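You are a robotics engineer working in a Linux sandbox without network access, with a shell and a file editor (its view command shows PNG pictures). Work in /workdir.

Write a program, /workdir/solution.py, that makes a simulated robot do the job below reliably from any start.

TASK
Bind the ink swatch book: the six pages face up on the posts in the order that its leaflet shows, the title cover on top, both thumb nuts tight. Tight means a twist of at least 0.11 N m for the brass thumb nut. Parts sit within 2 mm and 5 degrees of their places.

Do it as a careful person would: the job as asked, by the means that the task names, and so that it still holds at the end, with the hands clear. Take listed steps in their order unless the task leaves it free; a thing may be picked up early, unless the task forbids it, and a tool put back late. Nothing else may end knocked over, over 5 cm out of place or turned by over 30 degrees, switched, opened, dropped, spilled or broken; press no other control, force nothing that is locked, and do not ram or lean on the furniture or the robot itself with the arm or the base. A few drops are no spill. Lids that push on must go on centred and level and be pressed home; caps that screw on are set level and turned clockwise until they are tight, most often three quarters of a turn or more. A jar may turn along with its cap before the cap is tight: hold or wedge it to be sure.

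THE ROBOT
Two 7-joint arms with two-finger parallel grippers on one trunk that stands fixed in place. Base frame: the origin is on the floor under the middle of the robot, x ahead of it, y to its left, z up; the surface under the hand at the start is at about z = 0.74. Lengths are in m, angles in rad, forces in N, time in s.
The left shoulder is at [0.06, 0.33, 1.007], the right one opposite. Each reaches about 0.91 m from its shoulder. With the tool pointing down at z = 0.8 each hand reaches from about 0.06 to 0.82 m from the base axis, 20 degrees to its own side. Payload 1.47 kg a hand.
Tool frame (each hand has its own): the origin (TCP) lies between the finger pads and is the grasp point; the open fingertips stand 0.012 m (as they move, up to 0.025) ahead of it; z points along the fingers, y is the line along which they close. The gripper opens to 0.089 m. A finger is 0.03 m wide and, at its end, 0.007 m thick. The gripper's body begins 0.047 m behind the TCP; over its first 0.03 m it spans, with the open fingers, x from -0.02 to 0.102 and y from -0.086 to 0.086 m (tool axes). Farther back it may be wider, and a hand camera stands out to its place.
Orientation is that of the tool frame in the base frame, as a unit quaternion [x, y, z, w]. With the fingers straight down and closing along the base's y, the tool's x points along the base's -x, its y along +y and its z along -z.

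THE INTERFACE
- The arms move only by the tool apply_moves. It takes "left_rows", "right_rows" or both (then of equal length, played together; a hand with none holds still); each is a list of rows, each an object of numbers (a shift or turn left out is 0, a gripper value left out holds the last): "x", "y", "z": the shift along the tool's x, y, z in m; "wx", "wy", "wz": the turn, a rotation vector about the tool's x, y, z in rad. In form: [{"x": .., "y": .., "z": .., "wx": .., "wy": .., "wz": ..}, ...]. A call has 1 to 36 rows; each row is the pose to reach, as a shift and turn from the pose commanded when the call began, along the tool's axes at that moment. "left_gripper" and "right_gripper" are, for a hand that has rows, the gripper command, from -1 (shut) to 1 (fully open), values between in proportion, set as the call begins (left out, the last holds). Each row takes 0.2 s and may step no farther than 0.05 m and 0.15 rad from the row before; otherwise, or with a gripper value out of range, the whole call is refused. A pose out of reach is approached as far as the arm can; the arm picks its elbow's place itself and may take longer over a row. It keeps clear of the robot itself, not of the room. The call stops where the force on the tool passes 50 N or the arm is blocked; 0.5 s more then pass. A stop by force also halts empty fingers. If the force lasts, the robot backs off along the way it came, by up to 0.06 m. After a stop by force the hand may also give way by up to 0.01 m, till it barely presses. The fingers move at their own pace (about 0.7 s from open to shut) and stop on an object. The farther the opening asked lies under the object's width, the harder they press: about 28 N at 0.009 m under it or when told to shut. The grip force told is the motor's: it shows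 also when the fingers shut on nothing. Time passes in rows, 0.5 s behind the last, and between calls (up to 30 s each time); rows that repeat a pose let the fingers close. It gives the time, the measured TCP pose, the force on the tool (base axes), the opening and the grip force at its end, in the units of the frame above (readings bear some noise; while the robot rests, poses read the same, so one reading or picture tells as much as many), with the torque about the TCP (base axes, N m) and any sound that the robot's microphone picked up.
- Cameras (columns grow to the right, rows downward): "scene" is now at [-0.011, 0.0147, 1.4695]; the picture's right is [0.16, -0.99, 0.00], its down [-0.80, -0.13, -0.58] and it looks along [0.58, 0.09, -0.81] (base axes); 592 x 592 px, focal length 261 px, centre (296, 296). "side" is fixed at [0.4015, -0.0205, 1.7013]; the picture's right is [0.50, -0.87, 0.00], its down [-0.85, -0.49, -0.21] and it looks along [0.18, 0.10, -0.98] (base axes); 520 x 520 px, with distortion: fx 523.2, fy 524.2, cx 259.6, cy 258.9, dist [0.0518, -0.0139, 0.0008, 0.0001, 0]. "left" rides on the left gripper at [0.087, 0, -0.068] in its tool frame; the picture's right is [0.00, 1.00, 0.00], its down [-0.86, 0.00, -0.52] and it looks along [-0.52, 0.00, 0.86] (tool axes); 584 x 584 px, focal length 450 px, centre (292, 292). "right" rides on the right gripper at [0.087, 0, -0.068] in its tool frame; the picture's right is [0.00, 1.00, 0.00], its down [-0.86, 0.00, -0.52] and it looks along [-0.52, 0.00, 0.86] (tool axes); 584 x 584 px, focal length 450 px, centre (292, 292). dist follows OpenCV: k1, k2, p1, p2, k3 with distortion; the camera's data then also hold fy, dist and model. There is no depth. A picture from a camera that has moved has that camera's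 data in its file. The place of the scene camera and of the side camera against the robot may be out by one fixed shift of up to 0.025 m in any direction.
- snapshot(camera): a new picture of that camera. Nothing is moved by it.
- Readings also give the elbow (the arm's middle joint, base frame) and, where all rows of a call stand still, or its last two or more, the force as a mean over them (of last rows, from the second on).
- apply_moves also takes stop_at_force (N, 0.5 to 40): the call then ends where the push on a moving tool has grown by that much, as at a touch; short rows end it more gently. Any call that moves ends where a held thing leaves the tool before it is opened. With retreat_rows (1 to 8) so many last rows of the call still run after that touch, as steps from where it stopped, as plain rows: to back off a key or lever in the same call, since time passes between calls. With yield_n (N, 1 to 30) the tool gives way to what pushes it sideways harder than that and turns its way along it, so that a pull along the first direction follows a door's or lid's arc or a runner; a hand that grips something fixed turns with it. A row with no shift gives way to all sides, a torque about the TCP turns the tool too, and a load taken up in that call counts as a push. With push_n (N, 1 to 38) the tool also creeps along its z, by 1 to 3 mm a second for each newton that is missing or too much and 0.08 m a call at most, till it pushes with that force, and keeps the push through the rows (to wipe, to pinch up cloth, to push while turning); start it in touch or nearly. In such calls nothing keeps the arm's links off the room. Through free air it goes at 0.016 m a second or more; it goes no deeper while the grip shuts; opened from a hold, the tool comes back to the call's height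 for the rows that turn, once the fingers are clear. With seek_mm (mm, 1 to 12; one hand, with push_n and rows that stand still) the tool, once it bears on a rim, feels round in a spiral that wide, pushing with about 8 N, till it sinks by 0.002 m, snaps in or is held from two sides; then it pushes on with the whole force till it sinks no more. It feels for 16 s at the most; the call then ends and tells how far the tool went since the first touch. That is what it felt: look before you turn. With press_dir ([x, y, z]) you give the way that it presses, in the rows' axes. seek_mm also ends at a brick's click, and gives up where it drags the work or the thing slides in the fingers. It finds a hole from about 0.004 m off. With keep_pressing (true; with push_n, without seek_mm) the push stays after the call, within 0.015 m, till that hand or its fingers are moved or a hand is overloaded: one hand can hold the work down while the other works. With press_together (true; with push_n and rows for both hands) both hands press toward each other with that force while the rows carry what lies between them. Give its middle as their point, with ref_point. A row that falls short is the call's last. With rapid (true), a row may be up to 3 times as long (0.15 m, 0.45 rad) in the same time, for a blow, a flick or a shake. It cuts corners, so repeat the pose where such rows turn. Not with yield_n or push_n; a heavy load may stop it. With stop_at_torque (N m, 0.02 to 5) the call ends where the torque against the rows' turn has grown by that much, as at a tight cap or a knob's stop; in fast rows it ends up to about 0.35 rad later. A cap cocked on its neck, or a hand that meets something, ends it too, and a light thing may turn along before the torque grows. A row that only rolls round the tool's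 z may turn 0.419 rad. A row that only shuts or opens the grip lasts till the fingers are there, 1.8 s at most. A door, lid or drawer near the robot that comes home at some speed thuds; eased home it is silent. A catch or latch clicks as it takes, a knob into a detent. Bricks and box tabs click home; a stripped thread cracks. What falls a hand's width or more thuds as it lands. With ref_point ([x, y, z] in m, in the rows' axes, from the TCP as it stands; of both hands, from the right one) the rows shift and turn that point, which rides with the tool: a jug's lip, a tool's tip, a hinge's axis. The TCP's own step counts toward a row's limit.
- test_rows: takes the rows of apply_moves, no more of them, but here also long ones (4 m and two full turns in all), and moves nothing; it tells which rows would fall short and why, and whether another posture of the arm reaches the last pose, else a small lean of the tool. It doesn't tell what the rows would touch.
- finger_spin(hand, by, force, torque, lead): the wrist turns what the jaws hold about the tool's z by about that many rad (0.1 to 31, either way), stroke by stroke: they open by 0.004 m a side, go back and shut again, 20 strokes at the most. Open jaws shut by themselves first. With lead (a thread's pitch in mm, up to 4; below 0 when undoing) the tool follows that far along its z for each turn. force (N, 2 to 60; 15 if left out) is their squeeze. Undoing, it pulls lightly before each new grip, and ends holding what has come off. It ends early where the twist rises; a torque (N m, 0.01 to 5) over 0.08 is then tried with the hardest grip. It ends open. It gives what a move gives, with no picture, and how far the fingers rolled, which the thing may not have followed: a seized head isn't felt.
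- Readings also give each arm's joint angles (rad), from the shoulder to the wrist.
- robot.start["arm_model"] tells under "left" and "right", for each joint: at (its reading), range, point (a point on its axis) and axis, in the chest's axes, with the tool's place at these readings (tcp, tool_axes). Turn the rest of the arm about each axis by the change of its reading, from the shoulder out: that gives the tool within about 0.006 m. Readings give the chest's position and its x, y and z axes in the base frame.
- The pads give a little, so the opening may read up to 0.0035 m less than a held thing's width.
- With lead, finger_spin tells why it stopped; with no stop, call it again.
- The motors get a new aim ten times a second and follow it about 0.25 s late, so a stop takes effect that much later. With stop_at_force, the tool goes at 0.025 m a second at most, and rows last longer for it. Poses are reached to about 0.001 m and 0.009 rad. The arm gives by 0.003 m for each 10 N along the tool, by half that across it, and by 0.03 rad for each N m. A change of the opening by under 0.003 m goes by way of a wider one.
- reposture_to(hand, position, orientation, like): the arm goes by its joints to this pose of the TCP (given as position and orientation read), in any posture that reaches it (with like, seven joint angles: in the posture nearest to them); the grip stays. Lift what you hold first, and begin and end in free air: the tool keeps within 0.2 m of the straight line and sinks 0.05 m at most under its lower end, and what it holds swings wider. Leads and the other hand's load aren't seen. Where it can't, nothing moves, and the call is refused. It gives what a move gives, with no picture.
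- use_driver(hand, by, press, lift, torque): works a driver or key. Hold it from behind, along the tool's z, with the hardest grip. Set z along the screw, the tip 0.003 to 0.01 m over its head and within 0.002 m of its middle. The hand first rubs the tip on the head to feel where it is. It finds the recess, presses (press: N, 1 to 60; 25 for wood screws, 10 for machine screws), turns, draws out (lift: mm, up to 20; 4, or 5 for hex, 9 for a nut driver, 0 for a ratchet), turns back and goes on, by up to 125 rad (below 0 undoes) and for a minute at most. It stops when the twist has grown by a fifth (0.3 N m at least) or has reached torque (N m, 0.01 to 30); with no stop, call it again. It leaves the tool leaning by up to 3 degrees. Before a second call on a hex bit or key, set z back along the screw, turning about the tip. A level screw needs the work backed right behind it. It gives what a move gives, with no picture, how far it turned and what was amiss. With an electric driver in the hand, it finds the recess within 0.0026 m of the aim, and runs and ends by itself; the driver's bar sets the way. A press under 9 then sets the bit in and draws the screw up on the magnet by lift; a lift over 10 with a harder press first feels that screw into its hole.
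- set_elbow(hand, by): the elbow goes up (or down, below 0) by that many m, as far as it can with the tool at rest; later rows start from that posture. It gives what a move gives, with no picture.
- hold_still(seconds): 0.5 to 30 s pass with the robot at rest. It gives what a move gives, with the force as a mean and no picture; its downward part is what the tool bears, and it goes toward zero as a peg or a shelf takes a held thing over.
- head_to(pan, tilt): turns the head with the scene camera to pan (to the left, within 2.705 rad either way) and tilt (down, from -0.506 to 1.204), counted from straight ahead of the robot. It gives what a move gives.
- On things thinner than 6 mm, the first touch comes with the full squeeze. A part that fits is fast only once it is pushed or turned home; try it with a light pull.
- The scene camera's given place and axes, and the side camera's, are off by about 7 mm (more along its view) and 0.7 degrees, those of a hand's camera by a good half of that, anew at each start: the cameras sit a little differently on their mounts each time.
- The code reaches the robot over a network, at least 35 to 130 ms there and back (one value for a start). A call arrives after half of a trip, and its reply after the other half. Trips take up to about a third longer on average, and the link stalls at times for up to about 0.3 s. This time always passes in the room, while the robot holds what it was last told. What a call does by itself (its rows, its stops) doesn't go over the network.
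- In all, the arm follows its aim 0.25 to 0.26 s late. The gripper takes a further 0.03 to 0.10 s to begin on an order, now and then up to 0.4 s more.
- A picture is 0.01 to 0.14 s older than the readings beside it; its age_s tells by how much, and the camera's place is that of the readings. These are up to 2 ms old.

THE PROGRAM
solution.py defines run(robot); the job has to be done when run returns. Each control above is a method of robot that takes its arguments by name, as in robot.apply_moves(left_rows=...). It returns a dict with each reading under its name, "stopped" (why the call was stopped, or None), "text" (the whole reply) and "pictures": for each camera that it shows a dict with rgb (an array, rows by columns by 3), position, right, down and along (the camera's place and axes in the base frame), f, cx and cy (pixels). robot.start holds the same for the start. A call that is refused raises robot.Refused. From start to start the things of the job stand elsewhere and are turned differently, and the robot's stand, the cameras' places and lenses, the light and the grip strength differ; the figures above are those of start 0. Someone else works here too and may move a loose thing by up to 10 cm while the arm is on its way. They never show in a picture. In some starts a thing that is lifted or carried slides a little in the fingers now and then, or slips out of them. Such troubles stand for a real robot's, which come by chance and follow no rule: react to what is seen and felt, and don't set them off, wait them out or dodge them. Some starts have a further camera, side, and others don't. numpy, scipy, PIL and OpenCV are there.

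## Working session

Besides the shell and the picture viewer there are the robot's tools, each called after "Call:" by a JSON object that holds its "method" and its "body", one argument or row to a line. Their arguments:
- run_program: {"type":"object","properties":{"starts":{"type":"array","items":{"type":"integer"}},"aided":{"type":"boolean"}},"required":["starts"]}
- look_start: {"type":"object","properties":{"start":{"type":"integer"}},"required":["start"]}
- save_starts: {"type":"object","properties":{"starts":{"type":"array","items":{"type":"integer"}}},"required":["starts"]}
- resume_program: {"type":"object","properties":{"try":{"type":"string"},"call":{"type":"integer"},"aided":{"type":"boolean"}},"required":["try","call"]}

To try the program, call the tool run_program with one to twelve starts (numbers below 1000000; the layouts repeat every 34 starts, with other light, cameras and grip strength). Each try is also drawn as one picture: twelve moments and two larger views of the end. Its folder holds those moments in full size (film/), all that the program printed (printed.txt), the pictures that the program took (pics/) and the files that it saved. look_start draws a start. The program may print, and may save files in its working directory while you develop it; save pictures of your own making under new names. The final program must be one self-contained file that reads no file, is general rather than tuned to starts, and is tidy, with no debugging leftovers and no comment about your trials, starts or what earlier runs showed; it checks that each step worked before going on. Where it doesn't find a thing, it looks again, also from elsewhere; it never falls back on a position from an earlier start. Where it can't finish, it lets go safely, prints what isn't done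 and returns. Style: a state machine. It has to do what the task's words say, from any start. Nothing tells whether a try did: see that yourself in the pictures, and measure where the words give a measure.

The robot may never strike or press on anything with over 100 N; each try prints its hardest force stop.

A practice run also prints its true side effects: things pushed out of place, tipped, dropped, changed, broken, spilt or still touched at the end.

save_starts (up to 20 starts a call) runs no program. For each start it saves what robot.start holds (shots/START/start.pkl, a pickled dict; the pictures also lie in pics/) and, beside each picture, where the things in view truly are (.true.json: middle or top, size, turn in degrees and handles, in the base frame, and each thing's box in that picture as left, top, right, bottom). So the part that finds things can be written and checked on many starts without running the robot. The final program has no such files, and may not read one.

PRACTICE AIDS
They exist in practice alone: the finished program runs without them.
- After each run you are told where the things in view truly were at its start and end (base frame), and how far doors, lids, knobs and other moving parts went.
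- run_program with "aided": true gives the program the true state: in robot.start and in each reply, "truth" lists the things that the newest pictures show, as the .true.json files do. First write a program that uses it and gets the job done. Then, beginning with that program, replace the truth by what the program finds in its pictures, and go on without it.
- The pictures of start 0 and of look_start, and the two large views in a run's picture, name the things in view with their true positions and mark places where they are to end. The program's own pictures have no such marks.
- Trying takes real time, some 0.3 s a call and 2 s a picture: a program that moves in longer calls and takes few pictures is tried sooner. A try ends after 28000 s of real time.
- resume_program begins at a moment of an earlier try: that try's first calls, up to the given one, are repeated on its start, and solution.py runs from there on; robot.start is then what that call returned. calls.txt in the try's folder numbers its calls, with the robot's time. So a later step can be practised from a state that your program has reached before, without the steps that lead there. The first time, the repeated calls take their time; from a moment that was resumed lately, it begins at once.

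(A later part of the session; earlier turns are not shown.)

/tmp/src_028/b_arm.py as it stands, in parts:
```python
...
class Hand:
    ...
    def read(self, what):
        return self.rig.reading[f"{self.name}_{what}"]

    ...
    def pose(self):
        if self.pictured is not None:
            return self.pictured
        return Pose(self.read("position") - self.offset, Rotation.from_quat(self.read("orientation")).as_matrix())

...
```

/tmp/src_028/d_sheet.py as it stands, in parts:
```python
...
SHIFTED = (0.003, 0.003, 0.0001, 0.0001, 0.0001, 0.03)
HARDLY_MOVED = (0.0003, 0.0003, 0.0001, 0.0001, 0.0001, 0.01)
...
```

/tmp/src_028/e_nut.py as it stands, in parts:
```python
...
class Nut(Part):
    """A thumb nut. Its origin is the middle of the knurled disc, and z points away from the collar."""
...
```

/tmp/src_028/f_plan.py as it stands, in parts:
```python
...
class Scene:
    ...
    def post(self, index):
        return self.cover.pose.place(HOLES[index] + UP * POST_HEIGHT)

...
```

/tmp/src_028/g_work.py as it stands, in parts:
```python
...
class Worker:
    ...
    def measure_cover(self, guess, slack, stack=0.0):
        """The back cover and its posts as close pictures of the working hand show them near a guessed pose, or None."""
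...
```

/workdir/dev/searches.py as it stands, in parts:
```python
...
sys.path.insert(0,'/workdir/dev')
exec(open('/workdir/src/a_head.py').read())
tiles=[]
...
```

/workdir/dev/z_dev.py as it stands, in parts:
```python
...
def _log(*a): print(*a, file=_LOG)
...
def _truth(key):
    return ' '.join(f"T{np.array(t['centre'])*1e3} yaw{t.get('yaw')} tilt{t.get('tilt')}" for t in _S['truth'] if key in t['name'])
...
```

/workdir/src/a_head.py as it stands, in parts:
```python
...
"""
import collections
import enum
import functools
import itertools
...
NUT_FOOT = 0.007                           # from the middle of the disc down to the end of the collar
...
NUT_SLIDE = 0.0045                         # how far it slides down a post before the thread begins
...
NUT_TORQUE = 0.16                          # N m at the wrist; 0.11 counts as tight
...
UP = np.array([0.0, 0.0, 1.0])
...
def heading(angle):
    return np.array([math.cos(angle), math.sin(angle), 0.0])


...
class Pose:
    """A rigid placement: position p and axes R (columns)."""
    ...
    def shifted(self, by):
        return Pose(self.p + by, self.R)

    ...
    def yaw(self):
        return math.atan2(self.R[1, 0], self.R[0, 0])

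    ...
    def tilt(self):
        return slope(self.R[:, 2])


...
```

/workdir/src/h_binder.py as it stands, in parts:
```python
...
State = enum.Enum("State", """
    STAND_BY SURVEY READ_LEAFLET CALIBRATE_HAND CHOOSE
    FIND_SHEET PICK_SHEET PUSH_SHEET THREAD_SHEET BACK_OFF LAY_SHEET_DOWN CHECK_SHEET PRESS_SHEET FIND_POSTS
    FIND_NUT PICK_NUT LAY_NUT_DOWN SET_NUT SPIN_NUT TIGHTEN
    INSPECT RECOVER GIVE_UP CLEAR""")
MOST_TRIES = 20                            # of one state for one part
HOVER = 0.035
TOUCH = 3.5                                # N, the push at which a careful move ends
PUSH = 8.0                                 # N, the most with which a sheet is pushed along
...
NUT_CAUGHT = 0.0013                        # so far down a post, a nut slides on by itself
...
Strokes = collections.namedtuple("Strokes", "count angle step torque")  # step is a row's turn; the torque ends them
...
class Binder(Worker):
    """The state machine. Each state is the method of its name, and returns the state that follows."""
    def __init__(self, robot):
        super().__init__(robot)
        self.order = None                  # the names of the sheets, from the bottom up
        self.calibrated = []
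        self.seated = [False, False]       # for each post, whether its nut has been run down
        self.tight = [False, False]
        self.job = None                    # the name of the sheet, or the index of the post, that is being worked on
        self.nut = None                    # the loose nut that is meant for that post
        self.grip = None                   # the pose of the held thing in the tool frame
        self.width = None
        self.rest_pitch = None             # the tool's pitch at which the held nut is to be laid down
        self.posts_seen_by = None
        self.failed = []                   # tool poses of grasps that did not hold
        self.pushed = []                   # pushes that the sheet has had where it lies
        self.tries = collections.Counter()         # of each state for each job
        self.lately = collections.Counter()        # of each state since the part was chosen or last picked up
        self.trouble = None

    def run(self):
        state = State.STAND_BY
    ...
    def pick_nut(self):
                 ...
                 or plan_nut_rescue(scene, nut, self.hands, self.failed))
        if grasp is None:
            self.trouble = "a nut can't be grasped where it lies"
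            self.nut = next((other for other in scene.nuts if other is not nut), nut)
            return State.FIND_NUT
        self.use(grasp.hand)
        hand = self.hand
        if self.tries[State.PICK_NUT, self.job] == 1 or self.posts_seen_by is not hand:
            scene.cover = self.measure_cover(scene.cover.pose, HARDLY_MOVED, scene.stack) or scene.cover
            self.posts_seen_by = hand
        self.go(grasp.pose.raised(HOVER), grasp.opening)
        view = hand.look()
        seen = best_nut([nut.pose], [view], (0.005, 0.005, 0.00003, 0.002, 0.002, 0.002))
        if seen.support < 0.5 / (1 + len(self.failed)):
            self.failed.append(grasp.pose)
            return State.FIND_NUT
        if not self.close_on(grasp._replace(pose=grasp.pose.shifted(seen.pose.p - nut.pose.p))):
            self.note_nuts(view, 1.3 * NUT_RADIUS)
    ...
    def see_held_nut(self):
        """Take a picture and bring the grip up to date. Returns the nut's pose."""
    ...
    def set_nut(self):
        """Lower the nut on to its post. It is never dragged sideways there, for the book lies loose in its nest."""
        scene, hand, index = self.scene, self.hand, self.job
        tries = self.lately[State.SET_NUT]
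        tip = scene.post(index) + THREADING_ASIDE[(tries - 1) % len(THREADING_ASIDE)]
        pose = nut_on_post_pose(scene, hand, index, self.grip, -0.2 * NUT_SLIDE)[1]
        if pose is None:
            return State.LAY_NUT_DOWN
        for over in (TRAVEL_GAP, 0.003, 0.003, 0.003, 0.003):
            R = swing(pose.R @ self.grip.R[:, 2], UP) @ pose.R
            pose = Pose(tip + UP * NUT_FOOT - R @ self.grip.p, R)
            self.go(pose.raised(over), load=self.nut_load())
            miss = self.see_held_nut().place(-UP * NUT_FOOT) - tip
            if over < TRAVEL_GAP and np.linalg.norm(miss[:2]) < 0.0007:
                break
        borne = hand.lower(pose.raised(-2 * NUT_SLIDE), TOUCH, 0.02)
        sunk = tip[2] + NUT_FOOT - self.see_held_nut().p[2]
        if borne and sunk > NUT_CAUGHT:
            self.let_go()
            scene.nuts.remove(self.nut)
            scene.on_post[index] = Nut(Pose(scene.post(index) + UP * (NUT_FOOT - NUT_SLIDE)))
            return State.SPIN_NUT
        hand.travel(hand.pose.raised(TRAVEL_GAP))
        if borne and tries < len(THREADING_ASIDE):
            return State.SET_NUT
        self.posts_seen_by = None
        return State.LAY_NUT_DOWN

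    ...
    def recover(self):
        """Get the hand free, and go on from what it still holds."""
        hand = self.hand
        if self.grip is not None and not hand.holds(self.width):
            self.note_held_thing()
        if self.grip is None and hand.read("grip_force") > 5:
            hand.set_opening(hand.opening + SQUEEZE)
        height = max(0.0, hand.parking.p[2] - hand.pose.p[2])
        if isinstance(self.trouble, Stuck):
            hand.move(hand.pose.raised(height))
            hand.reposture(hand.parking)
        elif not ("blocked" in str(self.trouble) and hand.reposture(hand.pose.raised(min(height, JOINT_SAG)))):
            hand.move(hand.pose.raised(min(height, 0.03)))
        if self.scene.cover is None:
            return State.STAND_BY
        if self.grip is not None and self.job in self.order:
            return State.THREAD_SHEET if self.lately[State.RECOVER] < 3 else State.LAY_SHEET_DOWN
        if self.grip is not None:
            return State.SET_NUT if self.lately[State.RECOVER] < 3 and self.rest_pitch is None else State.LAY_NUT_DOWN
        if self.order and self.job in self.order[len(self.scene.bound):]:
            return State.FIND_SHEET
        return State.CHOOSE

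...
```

Call:
{"method": "run_program", "body": {
  "starts": [1282,410,413,416,419,424,431,437],
  "aided": true
}}

```text
start 1282: the program ran to its end; ended at 2186 s after 1255 calls; force stops 57, the hardest at 71 N; side effects: none; picture: runs/031_start1282/film.png
truly, at the start (base frame, m): black swatch page middle [0.59, -0.18, 0.761], turned 3.0 degrees; purple swatch page middle [0.59, 0.135, 0.761], turned -2.0 degrees; blue swatch page middle [0.59, -0.265, 0.761], turned 178.0 degrees; teal swatch page middle [0.59, 0.305, 0.761], turned 1.0 degrees; green swatch page middle [0.59, 0.22, 0.761], turned -178.0 degrees; red swatch page middle [0.59, -0.095, 0.761], turned -3.0 degrees; title cover middle [0.71, 0.1, 0.761], turned -93.0 degrees; brass thumb nut middle [0.529, 0.027, 0.757], turned 168.0 degrees; brass thumb nut middle [0.722, 0.015, 0.757], turned -86.0 degrees; post cover middle [0.6, 0.02, 0.767], turned -90.0 degrees; grey project board middle [0.635, 0.02, 0.75], turned -90.0 degrees
truly, at the end (base frame, m): black swatch page middle [0.481, 0.186, 0.752], turned -171.0 degrees; purple swatch page middle [0.48, 0.185, 0.754], turned -172.0 degrees; blue swatch page middle [0.48, 0.185, 0.757], turned -171.0 degrees; teal swatch page middle [0.479, 0.186, 0.759], turned -171.0 degrees; green swatch page middle [0.479, 0.185, 0.761], turned -171.0 degrees; red swatch page middle [0.479, 0.185, 0.764], turned -171.0 degrees; title cover middle [0.478, 0.185, 0.767], turned -171.0 degrees; brass thumb nut middle [0.512, 0.174, 0.778], turned 51.0 degrees; brass thumb nut middle [0.449, 0.164, 0.769], turned 154.0 degrees; post cover middle [0.479, 0.186, 0.762], turned -171.0 degrees; address label middle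 [0.575, 0.71, 0.815], turned -90.0 degrees; label feeder middle [0.616, 0.71, 0.777], turned -90.0 degrees; grey project board middle [0.636, 0.02, 0.75], turned -90.0 degrees
Not done (LAY_NUT_DOWN was tried too often (last: stopped in row 2 (left hand): the force on the tool passed its limit at 60 N (the readings are from after the stop); the commanded pose is now the measured one)). Sheets not bound: none. Nuts not tight: 2.

start 410: the program ran to its end; ended at 2405 s after 1142 calls; force stops 2, the hardest at 51 N; side effects: none; picture: runs/031_start410/film.png
truly, at the start (base frame, m): black swatch page middle [0.59, -0.13, 0.761], turned 3.0 degrees; purple swatch page middle [0.59, 0.185, 0.761], turned -2.0 degrees; blue swatch page middle [0.59, -0.215, 0.761], turned 178.0 degrees; teal swatch page middle [0.59, 0.355, 0.761], turned 1.0 degrees; green swatch page middle [0.59, 0.27, 0.761], turned -178.0 degrees; red swatch page middle [0.59, -0.045, 0.761], turned -3.0 degrees; title cover middle [0.71, 0.15, 0.761], turned -93.0 degrees; brass thumb nut middle [0.532, 0.124, 0.757], turned -163.0 degrees; brass thumb nut middle [0.737, 0.294, 0.757], turned -104.0 degrees; post cover middle [0.6, 0.07, 0.767], turned -90.0 degrees; grey project board middle [0.635, 0.07, 0.75], turned -90.0 degrees
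truly, at the end (base frame, m): black swatch page middle [0.6, 0.065, 0.758], turned -88.0 degrees; purple swatch page middle [0.6, 0.066, 0.76], turned -89.0 degrees; blue swatch page middle [0.6, 0.066, 0.763], turned -90.0 degrees; teal swatch page middle [0.6, 0.065, 0.765], turned -90.0 degrees; green swatch page middle [0.6, 0.066, 0.768], turned -89.0 degrees; red swatch page middle [0.6, 0.066, 0.77], turned -89.0 degrees; title cover middle [0.6, 0.066, 0.773], turned -89.0 degrees; brass thumb nut middle [0.617, 0.035, 0.781], turned 172.0 degrees; brass thumb nut middle [0.617, 0.098, 0.779], turned -136.0 degrees; address label middle [0.575, 0.76, 0.815], turned -90.0 degrees; label feeder middle [0.616, 0.76, 0.777], turned -90.0 degrees; post cover middle [0.6, 0.066, 0.768], turned -89.0 degrees; grey project board middle [0.635, 0.07, 0.75], turned -90.0 degrees
Not done (SPIN_NUT was tried too often (last: the fingers don't get round a nut)). Sheets not bound: none. Nuts not tight: 2.

start 413: the program ran to its end; ended at 2024 s after 850 calls; force stops 0; side effects: none; picture: runs/031_start413/film.png
truly, at the start (base frame, m): black swatch page middle [0.59, -0.28, 0.761], turned 3.0 degrees; purple swatch page middle [0.59, 0.035, 0.761], turned -2.0 degrees; blue swatch page middle [0.59, -0.365, 0.761], turned 178.0 degrees; teal swatch page middle [0.59, 0.205, 0.761], turned 1.0 degrees; green swatch page middle [0.59, 0.12, 0.761], turned -178.0 degrees; red swatch page middle [0.59, -0.195, 0.761], turned -3.0 degrees; title cover middle [0.71, 0.0, 0.761], turned -93.0 degrees; brass thumb nut middle [0.673, -0.156, 0.757], turned -14.0 degrees; brass thumb nut middle [0.752, -0.168, 0.757], turned -152.0 degrees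; post cover middle [0.6, -0.08, 0.767], turned -90.0 degrees; grey project board middle [0.635, -0.08, 0.75], turned -90.0 degrees
truly, at the end (base frame, m): black swatch page middle [0.594, -0.024, 0.759], turned 156.0 degrees; purple swatch page middle [0.594, -0.023, 0.762], turned 155.0 degrees; blue swatch page middle [0.594, -0.023, 0.764], turned 155.0 degrees; teal swatch page middle [0.594, -0.024, 0.767], turned 156.0 degrees; green swatch page middle [0.594, -0.023, 0.769], turned 156.0 degrees; red swatch page middle [0.594, -0.023, 0.771], turned 156.0 degrees; title cover middle [0.594, -0.023, 0.774], turned 156.0 degrees; brass thumb nut middle [0.558, -0.026, 0.781], turned -154.0 degrees; brass thumb nut middle [0.616, -0.052, 0.781], turned 59.0 degrees; address label middle [0.575, 0.61, 0.815], turned -90.0 degrees; label feeder middle [0.616, 0.61, 0.777], turned -90.0 degrees; post cover middle [0.594, -0.024, 0.77], turned 156.0 degrees; grey project board middle [0.635, -0.08, 0.75], turned -90.0 degrees
Not done (SPIN_NUT was tried too often (last: the title sheet can't be grasped where it lies)). Sheets not bound: none. Nuts not tight: 2.

start 416: the program ran to its end; ended at 1852 s after 915 calls; force stops 1, the hardest at 63 N; side effects: none; picture: runs/031_start416/film.png
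truly, at the start (base frame, m): black swatch page middle [0.59, -0.28, 0.761], turned 3.0 degrees; purple swatch page middle [0.59, 0.035, 0.761], turned -2.0 degrees; blue swatch page middle [0.59, -0.365, 0.761], turned 178.0 degrees; teal swatch page middle [0.59, 0.205, 0.761], turned 1.0 degrees; green swatch page middle [0.59, 0.12, 0.761], turned -178.0 degrees; red swatch page middle [0.59, -0.195, 0.761], turned -3.0 degrees; title cover middle [0.71, 0.0, 0.761], turned -93.0 degrees; brass thumb nut middle [0.667, -0.153, 0.757], turned 91.0 degrees; brass thumb nut middle [0.513, -0.141, 0.757], turned 62.0 degrees; post cover middle [0.6, -0.08, 0.767], turned -90.0 degrees; grey project board middle [0.635, -0.08, 0.75], turned -90.0 degrees
truly, at the end (base frame, m): black swatch page middle [0.494, -0.183, 0.753], turned 126.0 degrees; purple swatch page middle [0.494, -0.184, 0.756], turned 126.0 degrees; blue swatch page middle [0.493, -0.184, 0.758], turned 126.0 degrees; teal swatch page middle [0.492, -0.184, 0.76], turned 126.0 degrees; green swatch page middle [0.492, -0.184, 0.763], turned 126.0 degrees; red swatch page middle [0.492, -0.184, 0.765], turned 126.0 degrees; title cover middle [0.491, -0.184, 0.768], turned 126.0 degrees; brass thumb nut middle [0.616, -0.113, 0.757], turned -64.0 degrees; brass thumb nut middle [0.495, -0.219, 0.776], turned -102.0 degrees; address label middle [0.575, 0.61, 0.815], turned -90.0 degrees; post cover middle [0.492, -0.184, 0.764], turned 126.0 degrees; label feeder middle [0.616, 0.61, 0.777], turned -90.0 degrees; grey project board middle [0.635, -0.08, 0.75], turned -90.0 degrees
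Not done (FIND_NUT was tried too often (last: stopped in row 2 (right hand): the force on the tool passed its limit at 63 N (the readings are from after the stop); the commanded pose is now the measured one)). Sheets not bound: none. Nuts not tight: 2.

start 419: the program ran to its end; ended at 2702 s after 1167 calls; force stops 4, the hardest at 50 N; side effects: none; picture: runs/031_start419/film.png
truly, at the start (base frame, m): black swatch page middle [0.54, -0.18, 0.761], turned 3.0 degrees; purple swatch page middle [0.54, 0.135, 0.761], turned -2.0 degrees; blue swatch page middle [0.54, -0.265, 0.761], turned 178.0 degrees; teal swatch page middle [0.54, 0.305, 0.761], turned 1.0 degrees; green swatch page middle [0.54, 0.22, 0.761], turned -178.0 degrees; red swatch page middle [0.54, -0.095, 0.761], turned -3.0 degrees; title cover middle [0.66, 0.1, 0.761], turned -93.0 degrees; brass thumb nut middle [0.363, 0.091, 0.745], turned 103.0 degrees; brass thumb nut middle [0.61, 0.012, 0.757], turned 94.0 degrees; post cover middle [0.55, 0.02, 0.767], turned -90.0 degrees; grey project board middle [0.585, 0.02, 0.75], turned -90.0 degrees
truly, at the end (base frame, m): black swatch page middle [0.55, 0.02, 0.756], turned -91.0 degrees; purple swatch page middle [0.55, 0.021, 0.759], turned -91.0 degrees; blue swatch page middle [0.55, 0.021, 0.761], turned -91.0 degrees; teal swatch page middle [0.55, 0.02, 0.764], turned -91.0 degrees; green swatch page middle [0.55, 0.021, 0.766], turned -91.0 degrees; red swatch page middle [0.55, 0.02, 0.768], turned -91.0 degrees; title cover middle [0.55, 0.02, 0.771], turned -91.0 degrees; brass thumb nut middle [0.567, -0.012, 0.778], turned 41.0 degrees; brass thumb nut middle [0.567, 0.052, 0.778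], turned 24.0 degrees; address label middle [0.525, 0.71, 0.815], turned -90.0 degrees; label feeder middle [0.566, 0.71, 0.777], turned -90.0 degrees; post cover middle [0.55, 0.02, 0.767], turned -91.0 degrees; grey project board middle [0.585, 0.02, 0.75], turned -90.0 degrees

start 424: the program ran to its end; ended at 2172 s after 979 calls; force stops 0; side effects: none; picture: runs/031_start424/film.png
truly, at the start (base frame, m): black swatch page middle [0.54, -0.13, 0.761], turned 3.0 degrees; purple swatch page middle [0.54, 0.185, 0.761], turned -2.0 degrees; blue swatch page middle [0.54, -0.215, 0.761], turned 178.0 degrees; teal swatch page middle [0.54, 0.355, 0.761], turned 1.0 degrees; green swatch page middle [0.54, 0.27, 0.761], turned -178.0 degrees; red swatch page middle [0.54, -0.045, 0.761], turned -3.0 degrees; title cover middle [0.66, 0.15, 0.761], turned -93.0 degrees; brass thumb nut middle [0.627, 0.31, 0.757], turned 19.0 degrees; brass thumb nut middle [0.647, 0.016, 0.757], turned 69.0 degrees; post cover middle [0.55, 0.07, 0.767], turned -90.0 degrees; grey project board middle [0.585, 0.07, 0.75], turned -90.0 degrees; swatch book leaflet middle [0.834, 0.04, 0.873], turned -91.0 degrees
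truly, at the end (base frame, m): black swatch page middle [0.55, 0.069, 0.756], turned -91.0 degrees; purple swatch page middle [0.55, 0.07, 0.759], turned -91.0 degrees; blue swatch page middle [0.551, 0.07, 0.761], turned -91.0 degrees; teal swatch page middle [0.55, 0.07, 0.764], turned -91.0 degrees; green swatch page middle [0.55, 0.07, 0.766], turned -91.0 degrees; red swatch page middle [0.55, 0.07, 0.768], turned -91.0 degrees; title cover middle [0.55, 0.07, 0.771], turned -91.0 degrees; brass thumb nut middle [0.567, 0.038, 0.778], turned -34.0 degrees; brass thumb nut middle [0.567, 0.102, 0.778], turned 12.0 degrees; address label middle [0.526, 0.76, 0.815], turned -90.0 degrees; label feeder middle [0.566, 0.76, 0.777], turned -90.0 degrees; post cover middle [0.55, 0.07, 0.767], turned -91.0 degrees; grey project board middle [0.585, 0.07, 0.75], turned -90.0 degrees

start 431: the program ran to its end; ended at 1863 s after 882 calls; force stops 1, the hardest at 54 N; side effects: none; picture: runs/031_start431/film.png
truly, at the start (base frame, m): black swatch page middle [0.64, -0.13, 0.761], turned 3.0 degrees; purple swatch page middle [0.64, 0.185, 0.761], turned -2.0 degrees; blue swatch page middle [0.64, -0.215, 0.761], turned 178.0 degrees; teal swatch page middle [0.64, 0.355, 0.761], turned 1.0 degrees; green swatch page middle [0.64, 0.27, 0.761], turned -178.0 degrees; red swatch page middle [0.64, -0.045, 0.761], turned -3.0 degrees; title cover middle [0.76, 0.15, 0.761], turned -93.0 degrees; brass thumb nut middle [0.537, -0.196, 0.745], turned 147.0 degrees; brass thumb nut middle [0.515, -0.073, 0.745], turned -74.0 degrees; post cover middle [0.65, 0.07, 0.767], turned -90.0 degrees; grey project board middle [0.685,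 0.07, 0.75], turned -90.0 degrees
truly, at the end (base frame, m): black swatch page middle [0.541, -0.188, 0.753], turned 118.0 degrees; purple swatch page middle [0.54, -0.188, 0.755], turned 118.0 degrees; blue swatch page middle [0.54, -0.188, 0.758], turned 118.0 degrees; teal swatch page middle [0.539, -0.188, 0.76], turned 118.0 degrees; green swatch page middle [0.538, -0.188, 0.762], turned 118.0 degrees; red swatch page middle [0.538, -0.188, 0.765], turned 118.0 degrees; title cover middle [0.538, -0.188, 0.767], turned 118.0 degrees; brass thumb nut middle [0.668, 0.036, 0.757], turned -164.0 degrees; brass thumb nut middle [0.537, -0.224, 0.774], turned 101.0 degrees; post cover middle [0.538, -0.188, 0.763], turned 118.0 degrees; address label middle [0.625, 0.76, 0.815], turned -90.0 degrees; label feeder middle [0.666, 0.76, 0.777], turned -90.0 degrees
Not done (FIND_NUT was tried too often). Sheets not bound: none. Nuts not tight: 2.

start 437: the program ran to its end; ended at 2159 s after 981 calls; force stops 0; side effects: none; picture: runs/031_start437/film.png
truly, at the start (base frame, m): black swatch page middle [0.69, -0.13, 0.761], turned 3.0 degrees; purple swatch page middle [0.69, 0.185, 0.761], turned -2.0 degrees; blue swatch page middle [0.69, -0.215, 0.761], turned 178.0 degrees; teal swatch page middle [0.69, 0.355, 0.761], turned 1.0 degrees; green swatch page middle [0.69, 0.27, 0.761], turned -178.0 degrees; red swatch page middle [0.69, -0.045, 0.761], turned -3.0 degrees; title cover middle [0.81, 0.15, 0.761], turned -93.0 degrees; brass thumb nut middle [0.78, -0.165, 0.757], turned -40.0 degrees; brass thumb nut middle [0.618, -0.227, 0.757], turned -90.0 degrees; address label middle [0.675, 0.76, 0.815], turned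 -90.0 degrees; label feeder middle [0.716, 0.76, 0.777], turned -90.0 degrees; post cover middle [0.7, 0.07, 0.767], turned -90.0 degrees; grey project board middle [0.735, 0.07, 0.75], turned -90.0 degrees
truly, at the end (base frame, m): black swatch page middle [0.7, 0.07, 0.756], turned -90.0 degrees; purple swatch page middle [0.7, 0.07, 0.759], turned -90.0 degrees; blue swatch page middle [0.7, 0.07, 0.761], turned -91.0 degrees; teal swatch page middle [0.7, 0.07, 0.764], turned -90.0 degrees; green swatch page middle [0.7, 0.07, 0.766], turned -91.0 degrees; red swatch page middle [0.7, 0.07, 0.768], turned -91.0 degrees; title cover middle [0.7, 0.071, 0.771], turned -91.0 degrees; brass thumb nut middle [0.718, 0.102, 0.778], turned -145.0 degrees; brass thumb nut middle [0.717, 0.038, 0.778], turned 134.0 degrees; address label middle [0.675, 0.76, 0.815], turned -90.0 degrees; label feeder middle [0.716, 0.76, 0.777], turned -90.0 degrees
```

```bash
cd /workdir; cat > dev/xp.py <<'E'
import glob,re,sys,numpy as np
def arr(s): return np.array(s.split(),float)
for f in sorted(glob.glob(f'/workdir/runs/{sys.argv[1]}_*/log.txt')):
    L=open(f).read().split('\n'); print('==',f.split('/')[-2]); n=0; c0=None; out=[]
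    for i,l in enumerate(L):
        if l.startswith('  XP') or l.startswith('  XR'):
            m=re.search(r'\| T\[([^]]*)\] yaw(\S+) tilt(\S+)',l); c=arr(m.group(1)) if m else None
            if c0 is None: c0=c
            d='?' if c is None else np.round(c-c0).astype(int)
            if l.startswith('  XP'):
                b=re.search(r'bias (\S+).*try (\d+) tip \[([^]]*)\] -> (\w+)',l)
                z=next(arr(re.search(r'best_nut \S+ \[([^]]*)\]',x).group(1)) for x in L[i::-1] if 'best_nut' in x)
                tip=arr(b.group(3)); low=next(x for x in L[i::-1] if 't_force=3.5' in x)
                out.append(f"b{b.group(1)}#{b.group(2)} off{np.hypot(*(z-tip)[:2]):.1f} sunk{tip[2]+7-z[2]:.1f}{'' if 'STOP' in low else ' nostop'} {b.group(4)[:4]}" + (f" BOOK{d}" if c is not None and np.abs(c-c0).max()>1.6 else ''))
            else:
                m=re.search(r'on post \[([^]]*)\]',l); out.append(f"(then {7-arr(m.group(1))[2]:.1f})" if m else '(LOST)')
            if c is not None and np.abs(c-c0).max()>3.5: break
    print('; '.join(out))
E
python3 dev/xp.py 031
```

```text
== 031_start1282
b0.0#1 off1.2 sunk4.1 SPIN; b1.5#1 off1.4 sunk2.0 SPIN; (then 4.0); b2.0#1 off2.7 sunk0.7 SET_ BOOK[2 0 3]; b2.0#2 off2.1 sunk0.7 SET_ BOOK[ 1 -1  2]; b2.0#3 off3.9 sunk0.9 SET_ BOOK[3 0 3]; b2.0#4 off2.8 sunk1.0 SET_ BOOK[1 2 3]; b2.0#5 off0.5 sunk1.0 SET_ BOOK[0 0 3]; b2.0#6 off3.2 sunk0.8 LAY_ BOOK[ 2 -1  3]; b2.5#7 off3.3 sunk1.8 SPIN BOOK[ 57 -28   4]
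== 031_start410
b0.0#1 off0.6 sunk5.0 SPIN; b1.5#1 off0.9 sunk4.9 SPIN; (then 3.9); b2.0#1 off2.0 sunk0.9 SET_ BOOK[0 2 3]; b2.0#2 off2.4 sunk0.7 SET_ BOOK[0 2 3]; b2.0#3 off1.2 sunk0.9 SET_ BOOK[1 2 3]; b2.0#4 off2.3 sunk1.0 SET_ BOOK[0 2 3]; b2.0#5 off3.1 sunk0.9 SET_ BOOK[-1  1  3]; b2.0#6 off2.1 sunk0.7 LAY_ BOOK[ 0 -1  3]; b2.5#7 off3.0 sunk2.0 SPIN BOOK[ 49 -42   3]
== 031_start413
b0.0#1 off0.6 sunk4.3 SPIN; b1.5#1 off1.0 sunk4.5 SPIN; (then 4.7); b2.0#1 off3.7 sunk2.1 SPIN BOOK[8 1 3]
== 031_start416
b0.0#1 off0.4 sunk4.0 SPIN; b1.5#1 off2.0 sunk0.7 SET_; b1.5#2 off1.9 sunk0.5 SET_; b1.5#3 off2.6 sunk0.7 SET_; b1.5#4 off1.6 sunk1.3 SPIN; (then 3.7); b2.0#1 off2.9 sunk0.7 SET_ BOOK[7 0 3]
== 031_start419
b0.0#1 off0.6 sunk4.3 SPIN; b1.5#1 off1.4 sunk2.9 SPIN; (then 4.4); b2.0#1 off1.8 sunk1.7 SPIN BOOK[1 2 3]; (then 3.5); b2.5#1 off1.8 sunk2.7 SPIN BOOK[0 0 3]; (then 1.2); b3.0#1 off3.9 sunk-1.1 SET_ BOOK[ 4 -1  5]
== 031_start424
b0.0#1 off0.5 sunk4.1 SPIN; b1.5#1 off2.0 sunk1.2 SET_; b1.5#2 off1.4 sunk1.8 SPIN; (then 5.3); b2.0#1 off2.8 sunk2.8 SPIN BOOK[-2 -1  2]; (then 2.8); b2.5#1 off3.0 sunk2.1 SPIN BOOK[-2 -1  2]; (then 2.8); b3.0#1 off2.6 sunk2.4 SPIN BOOK[-1 -1  2]; (then 1.9); b4.0#1 off3.9 sunk2.4 SPIN BOOK[ 56 -30   2]
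== 031_start431
b0.0#1 off1.0 sunk5.1 SPIN; b1.5#1 off0.6 sunk4.7 SPIN; (then 3.6); b2.0#1 off2.3 sunk0.6 SET_ BOOK[ 4 -1  3]
== 031_start437
b0.0#1 off0.6 sunk4.5 SPIN; b1.5#1 off0.9 sunk4.5 SPIN; (then 3.1); b2.0#1 off1.5 sunk0.8 SET_ BOOK[5 3 3]
```

```bash
cd /workdir; for s in 1282 410 416 419 431; do echo "== $s"; awk '/^[A-Z_]+ /{st=$1} /passed its limit/ && /^    c/{print st}' runs/031_start$s/log.txt | uniq -c | tr '\n' ';'; echo; grep -m1 -B3 "passed its limit" runs/031_start$s/log.txt | sed -E 's/ el\[[^]]*\] q\[[^]]*\]//; s/T\[.*//' | cut -c1-210; grep "measure_cover" runs/031_start$s/log.txt | tail -4 | cut -c1-150; done
```

```text
== 1282
     57 LAY_NUT_DOWN;
LAY_NUT_DOWN 1 t553 c305 real599
    c306 t558 apply_ l n20 [457.  171.5 792.2] y30 p1 r-1 o20.0 g28 F[-4.4  6.9 21.5]  
    c307 t559 apply_ l n2 [457.2 171.3 791.8] y30 p1 r-0 o20.2 g28 F[-7.1 13.2 37. ]  
    c308 t560 apply_ l n2 [457.5 170.9 792.9] y30 p1 r-1 o20.2 g28 F[-3.2  0.   4.5]  STOP stopped in row 2 (left hand): the force on the tool passed its limit at 56 N (the readings are from after the stop); th
      measure_cover: None
      measure_cover: None
      measure_cover: None
      measure_cover: None
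== 410
      2 LAY_NUT_DOWN;
    c342 t580 repost r n0 [ 454.  -171.4  884.8] y60 p0 r0 o19.8 g28 F[ 0.   0.5 -2. ]  
    c343 t582 apply_ r n4 [ 454.7 -168.8  792.7] y60 p0 r-1 o20.5 g28 F[-4.8 -1.4 16.2]  
    c344 t583 apply_ r n2 [ 454.9 -169.1  791.9] y60 p1 r-0 o20.6 g28 F[-14.1   0.6  31.8]  
    c345 t584 apply_ r n2 [ 454.9 -169.3  792.8] y60 p1 r-1 o20.7 g27 F[-3.6 -1.8  5.4]  STOP stopped in row 2 (right hand): the force on the tool passed its limit at 51 N (the readings are from after the stop)
      measure_cover: None
      measure_cover: None
      measure_cover: None
      measure_cover: None
== 416
      1 LAY_NUT_DOWN;
LAY_NUT_DOWN 1 t619 c368 real640
    c369 t624 apply_ r n22 [ 455.1 -167.   792.4] y60 p0 r-0 o20.4 g28 F[-9.8  0.3 20.5]  
    c370 t626 apply_ r n2 [ 455.1 -167.1  791.8] y60 p0 r-1 o20.4 g28 F[-17.3   2.9  38.6]  
    c371 t626 apply_ r n2 [ 456.6 -167.6  793.1] y60 p1 r-1 o20.4 g28 F[-2.  -0.8  3.7]  STOP stopped in row 2 (right hand): the force on the tool passed its limit at 63 N (the readings are from after the stop)
      measure_cover: [599.5 -79.7 755.9] yaw-90.0 tilt0.0 s0.96 T[600. -80. 767.] yaw-90.0 tilt0
      measure_cover: [599.7 -78.8 754.2] yaw-89.9 tilt0.0 s0.96 T[600. -80. 767.] yaw-90.0 tilt0
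      measure_cover: [599.1 -80.3 755.9] yaw-89.9 tilt0.0 s0.92 T[600. -80. 767.] yaw-90.0 tilt0
      measure_cover: [599.8 -79.8 755.9] yaw-89.5 tilt0.0 s0.88 T[600. -80. 767.] yaw-90.0 tilt0
== 419
      4 LAY_NUT_DOWN;
    c606 t1374 apply_ r n2 [567.9 -20.5 833.2] y-75 p-0 r0 o19.8 g28 F[ 0.1 -1.2 -1.5]  
LAY_NUT_DOWN 1 t1374 c606 real1613
    c607 t1379 apply_ r n21 [594.6 -95.7 832.6] y128 p-0 r0 o19.8 g28 F[-0.2  0.7 -2.1]  
    c608 t1382 apply_ r n11 [ 605.1 -130.4  801.9] y60 p-0 r0 o19.8 g28 F[-0.1 -1.1  0.1]  STOP stopped in row 11 (right hand): the force on the tool passed its limit at 50 N (the readings are from after the st
      measure_cover: [550.1  19.5 755.9] yaw-90.1 tilt0.0 s0.90 T[550.  20. 767.] yaw-90.0 tilt0
      measure_cover: [550.1  19.7 755.9] yaw-89.3 tilt0.0 s0.94 T[550.  20. 767.] yaw-89.0 tilt0
      measure_cover: None
      measure_cover: None
== 431
      1 LAY_NUT_DOWN;
    c327 t621 apply_ r n24 [ 505.9 -167.4  791.7] y60 p0 r-0 o20.6 g24 F[-6.3  0.3 15.3]  
    c328 t622 apply_ r n2 [ 506.1 -167.4  791. ] y60 p0 r-1 o20.6 g24 F[-10.8   1.7  28.4]  
    c329 t623 apply_ r n2 [ 506.2 -167.5  790.7] y60 p0 r-0 o20.6 g24 F[-13.6   2.8  40.5]  
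    c330 t624 apply_ r n15 [ 505.8 -168.1  791.7] y60 p1 r-1 o20.4 g24 F[-5.5 -1.6  7.1] t_force=3.5 STOP stopped in row 2 (right hand): the force on the tool passed its limit at 54 N (the readings are from aft
      measure_cover: [648.9  69.7 755.2] yaw-89.9 tilt0.0 s0.97 T[650.  70. 767.] yaw-90.0 tilt0
      measure_cover: [649.9  69.6 756.1] yaw-90.2 tilt0.0 s1.00 T[650.  71. 767.] yaw-90.0 tilt0
      measure_cover: [649.9  69.1 756.1] yaw-89.6 tilt0.0 s0.93 T[650.  70. 767.] yaw-90.0 tilt0
      measure_cover: None
```

```bash
cd /workdir; python3 - <<'E'
p='/workdir/src/h_binder.py'; s=open(p).read()
def rep(a,b):
    global s
    assert s.count(a)==1,(a,s.count(a)); s=s.replace(a,b)
rep('''        """Lower the nut on to its post. It is never dragged sideways there, for the book lies loose in its nest."""
''','''        """Lower the nut on to its post. Once it has caught it is not moved again: the loose book would come along."""
''')
rep('''        sunk = tip[2] + NUT_FOOT - self.see_held_nut().p[2]
        if borne and sunk > NUT_CAUGHT:
''','''        with contextlib.suppress(Trouble):
            self.see_held_nut()
        if borne and tip[2] + NUT_FOOT - (hand.pose @ self.grip).p[2] > NUT_CAUGHT:
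''')
rep('''            scene.cover = self.measure_cover(scene.cover.pose, HARDLY_MOVED, scene.stack) or scene.cover
''','''            slack = SHIFTED if self.tries[State.SET_NUT, self.job] else HARDLY_MOVED
            scene.cover = self.measure_cover(scene.cover.pose, slack, scene.stack) or scene.cover
''')
rep('''MOST_TRIES = 20                            # of one state for one part
''','''MOST_TRIES = 20                            # of one state for one part
MOST_KNOCKS = 3                            # moves that end at the robot's own limit of force
''')
rep('''        self.trouble = None

''','''        self.knocks = 0
        self.trouble = None

''')
rep('''        if self.scene.cover is None:
            return State.STAND_BY
''','''        self.knocks += "passed its limit" in str(self.trouble)
        if self.knocks >= MOST_KNOCKS:
            return State.GIVE_UP
        if self.scene.cover is None:
            return State.STAND_BY
''')
open(p,'w').write(s)
p='/workdir/src/a_head.py'; s=open(p).read()
rep("import collections\n","import collections\nimport contextlib\n")
open(p,'w').write(s)
E
cat > dev/t_bias.py <<'E'

# ---- experiment: a wrong idea of each post's place, until the nut has once been laid down
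_X = dict(rng=None, b={})
_set = Binder.set_nut
def _set2(self):
    sc = self.scene
    if _X['rng'] is None:
        g = _X['rng'] = np.random.default_rng(int(abs(sc.cover.pose.p[0] * 1e9)))
        _X['b'] = {0: g.uniform(1.3, 2.6) * 1e-3 * heading(g.uniform(0, 6.28)), 1: g.choice([2.2, 3, 4, 6, 12]) * 1e-3 * heading(g.uniform(0, 6.28))}
    b = _X['b'][self.job]
    true = sc.cover.pose
    sc.cover.pose = true.shifted(b)
    try: r = _set(self)
    finally: sc.cover.pose = true
    _log(f"  XP bias {np.linalg.norm(b)*1e3:.1f} dir 0 try {self.lately[State.SET_NUT]} tip {sc.post(self.job)*1e3} -> {r.name} | {_truth('post')} | {_truth('nut')}")
    if r is not State.SET_NUT: _X['b'][self.job] = np.zeros(3)
    if r is State.SPIN_NUT: sc.on_post[self.job] = Nut(Pose(sc.post(self.job) + UP * (NUT_FOOT - NUT_SLIDE))); _X['new'] = True
    return r
Binder.set_nut = _set2
_rr = Binder.reach_round_nut
def _rr2(self):
    r = _rr(self); sc = self.scene
    if _X.pop('new', None):
        _log(f"  XR {'lost' if r is None else 'on post ' + str((sc.on_post[self.job].pose.p - sc.post(self.job))*1e3)} | {_truth('post')} | {_truth('nut')}")
    return r
Binder.reach_round_nut = _rr2
WRINGING = Strokes(1, 0.55, 0.017, 2 * NUT_TORQUE)
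E
dev/build.sh dev/t_bias.py; sed -n '/def set_nut/,/def reach_round/p' src/h_binder.py; awk 'length>120' src/*.py
```

```text
  2393  14233 121072 solution.py
    def set_nut(self):
        """Lower the nut on to its post. Once it has caught it is not moved again: the loose book would come along."""
        scene, hand, index = self.scene, self.hand, self.job
        tries = self.lately[State.SET_NUT]
        tip = scene.post(index) + THREADING_ASIDE[(tries - 1) % len(THREADING_ASIDE)]
        pose = nut_on_post_pose(scene, hand, index, self.grip, -0.2 * NUT_SLIDE)[1]
        if pose is None:
            return State.LAY_NUT_DOWN
        for over in (TRAVEL_GAP, 0.003, 0.003, 0.003, 0.003):
            R = swing(pose.R @ self.grip.R[:, 2], UP) @ pose.R
            pose = Pose(tip + UP * NUT_FOOT - R @ self.grip.p, R)
            self.go(pose.raised(over), load=self.nut_load())
            miss = self.see_held_nut().place(-UP * NUT_FOOT) - tip
            if over < TRAVEL_GAP and np.linalg.norm(miss[:2]) < 0.0007:
                break
        borne = hand.lower(pose.raised(-2 * NUT_SLIDE), TOUCH, 0.02)
        with contextlib.suppress(Trouble):
            self.see_held_nut()
        if borne and tip[2] + NUT_FOOT - (hand.pose @ self.grip).p[2] > NUT_CAUGHT:
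            self.let_go()
            scene.nuts.remove(self.nut)
            scene.on_post[index] = Nut(Pose(scene.post(index) + UP * (NUT_FOOT - NUT_SLIDE)))
            return State.SPIN_NUT
        hand.travel(hand.pose.raised(TRAVEL_GAP))
        if borne and tries < len(THREADING_ASIDE):
            return State.SET_NUT
        self.posts_seen_by = None
        return State.LAY_NUT_DOWN

    def reach_round_nut(self):
```

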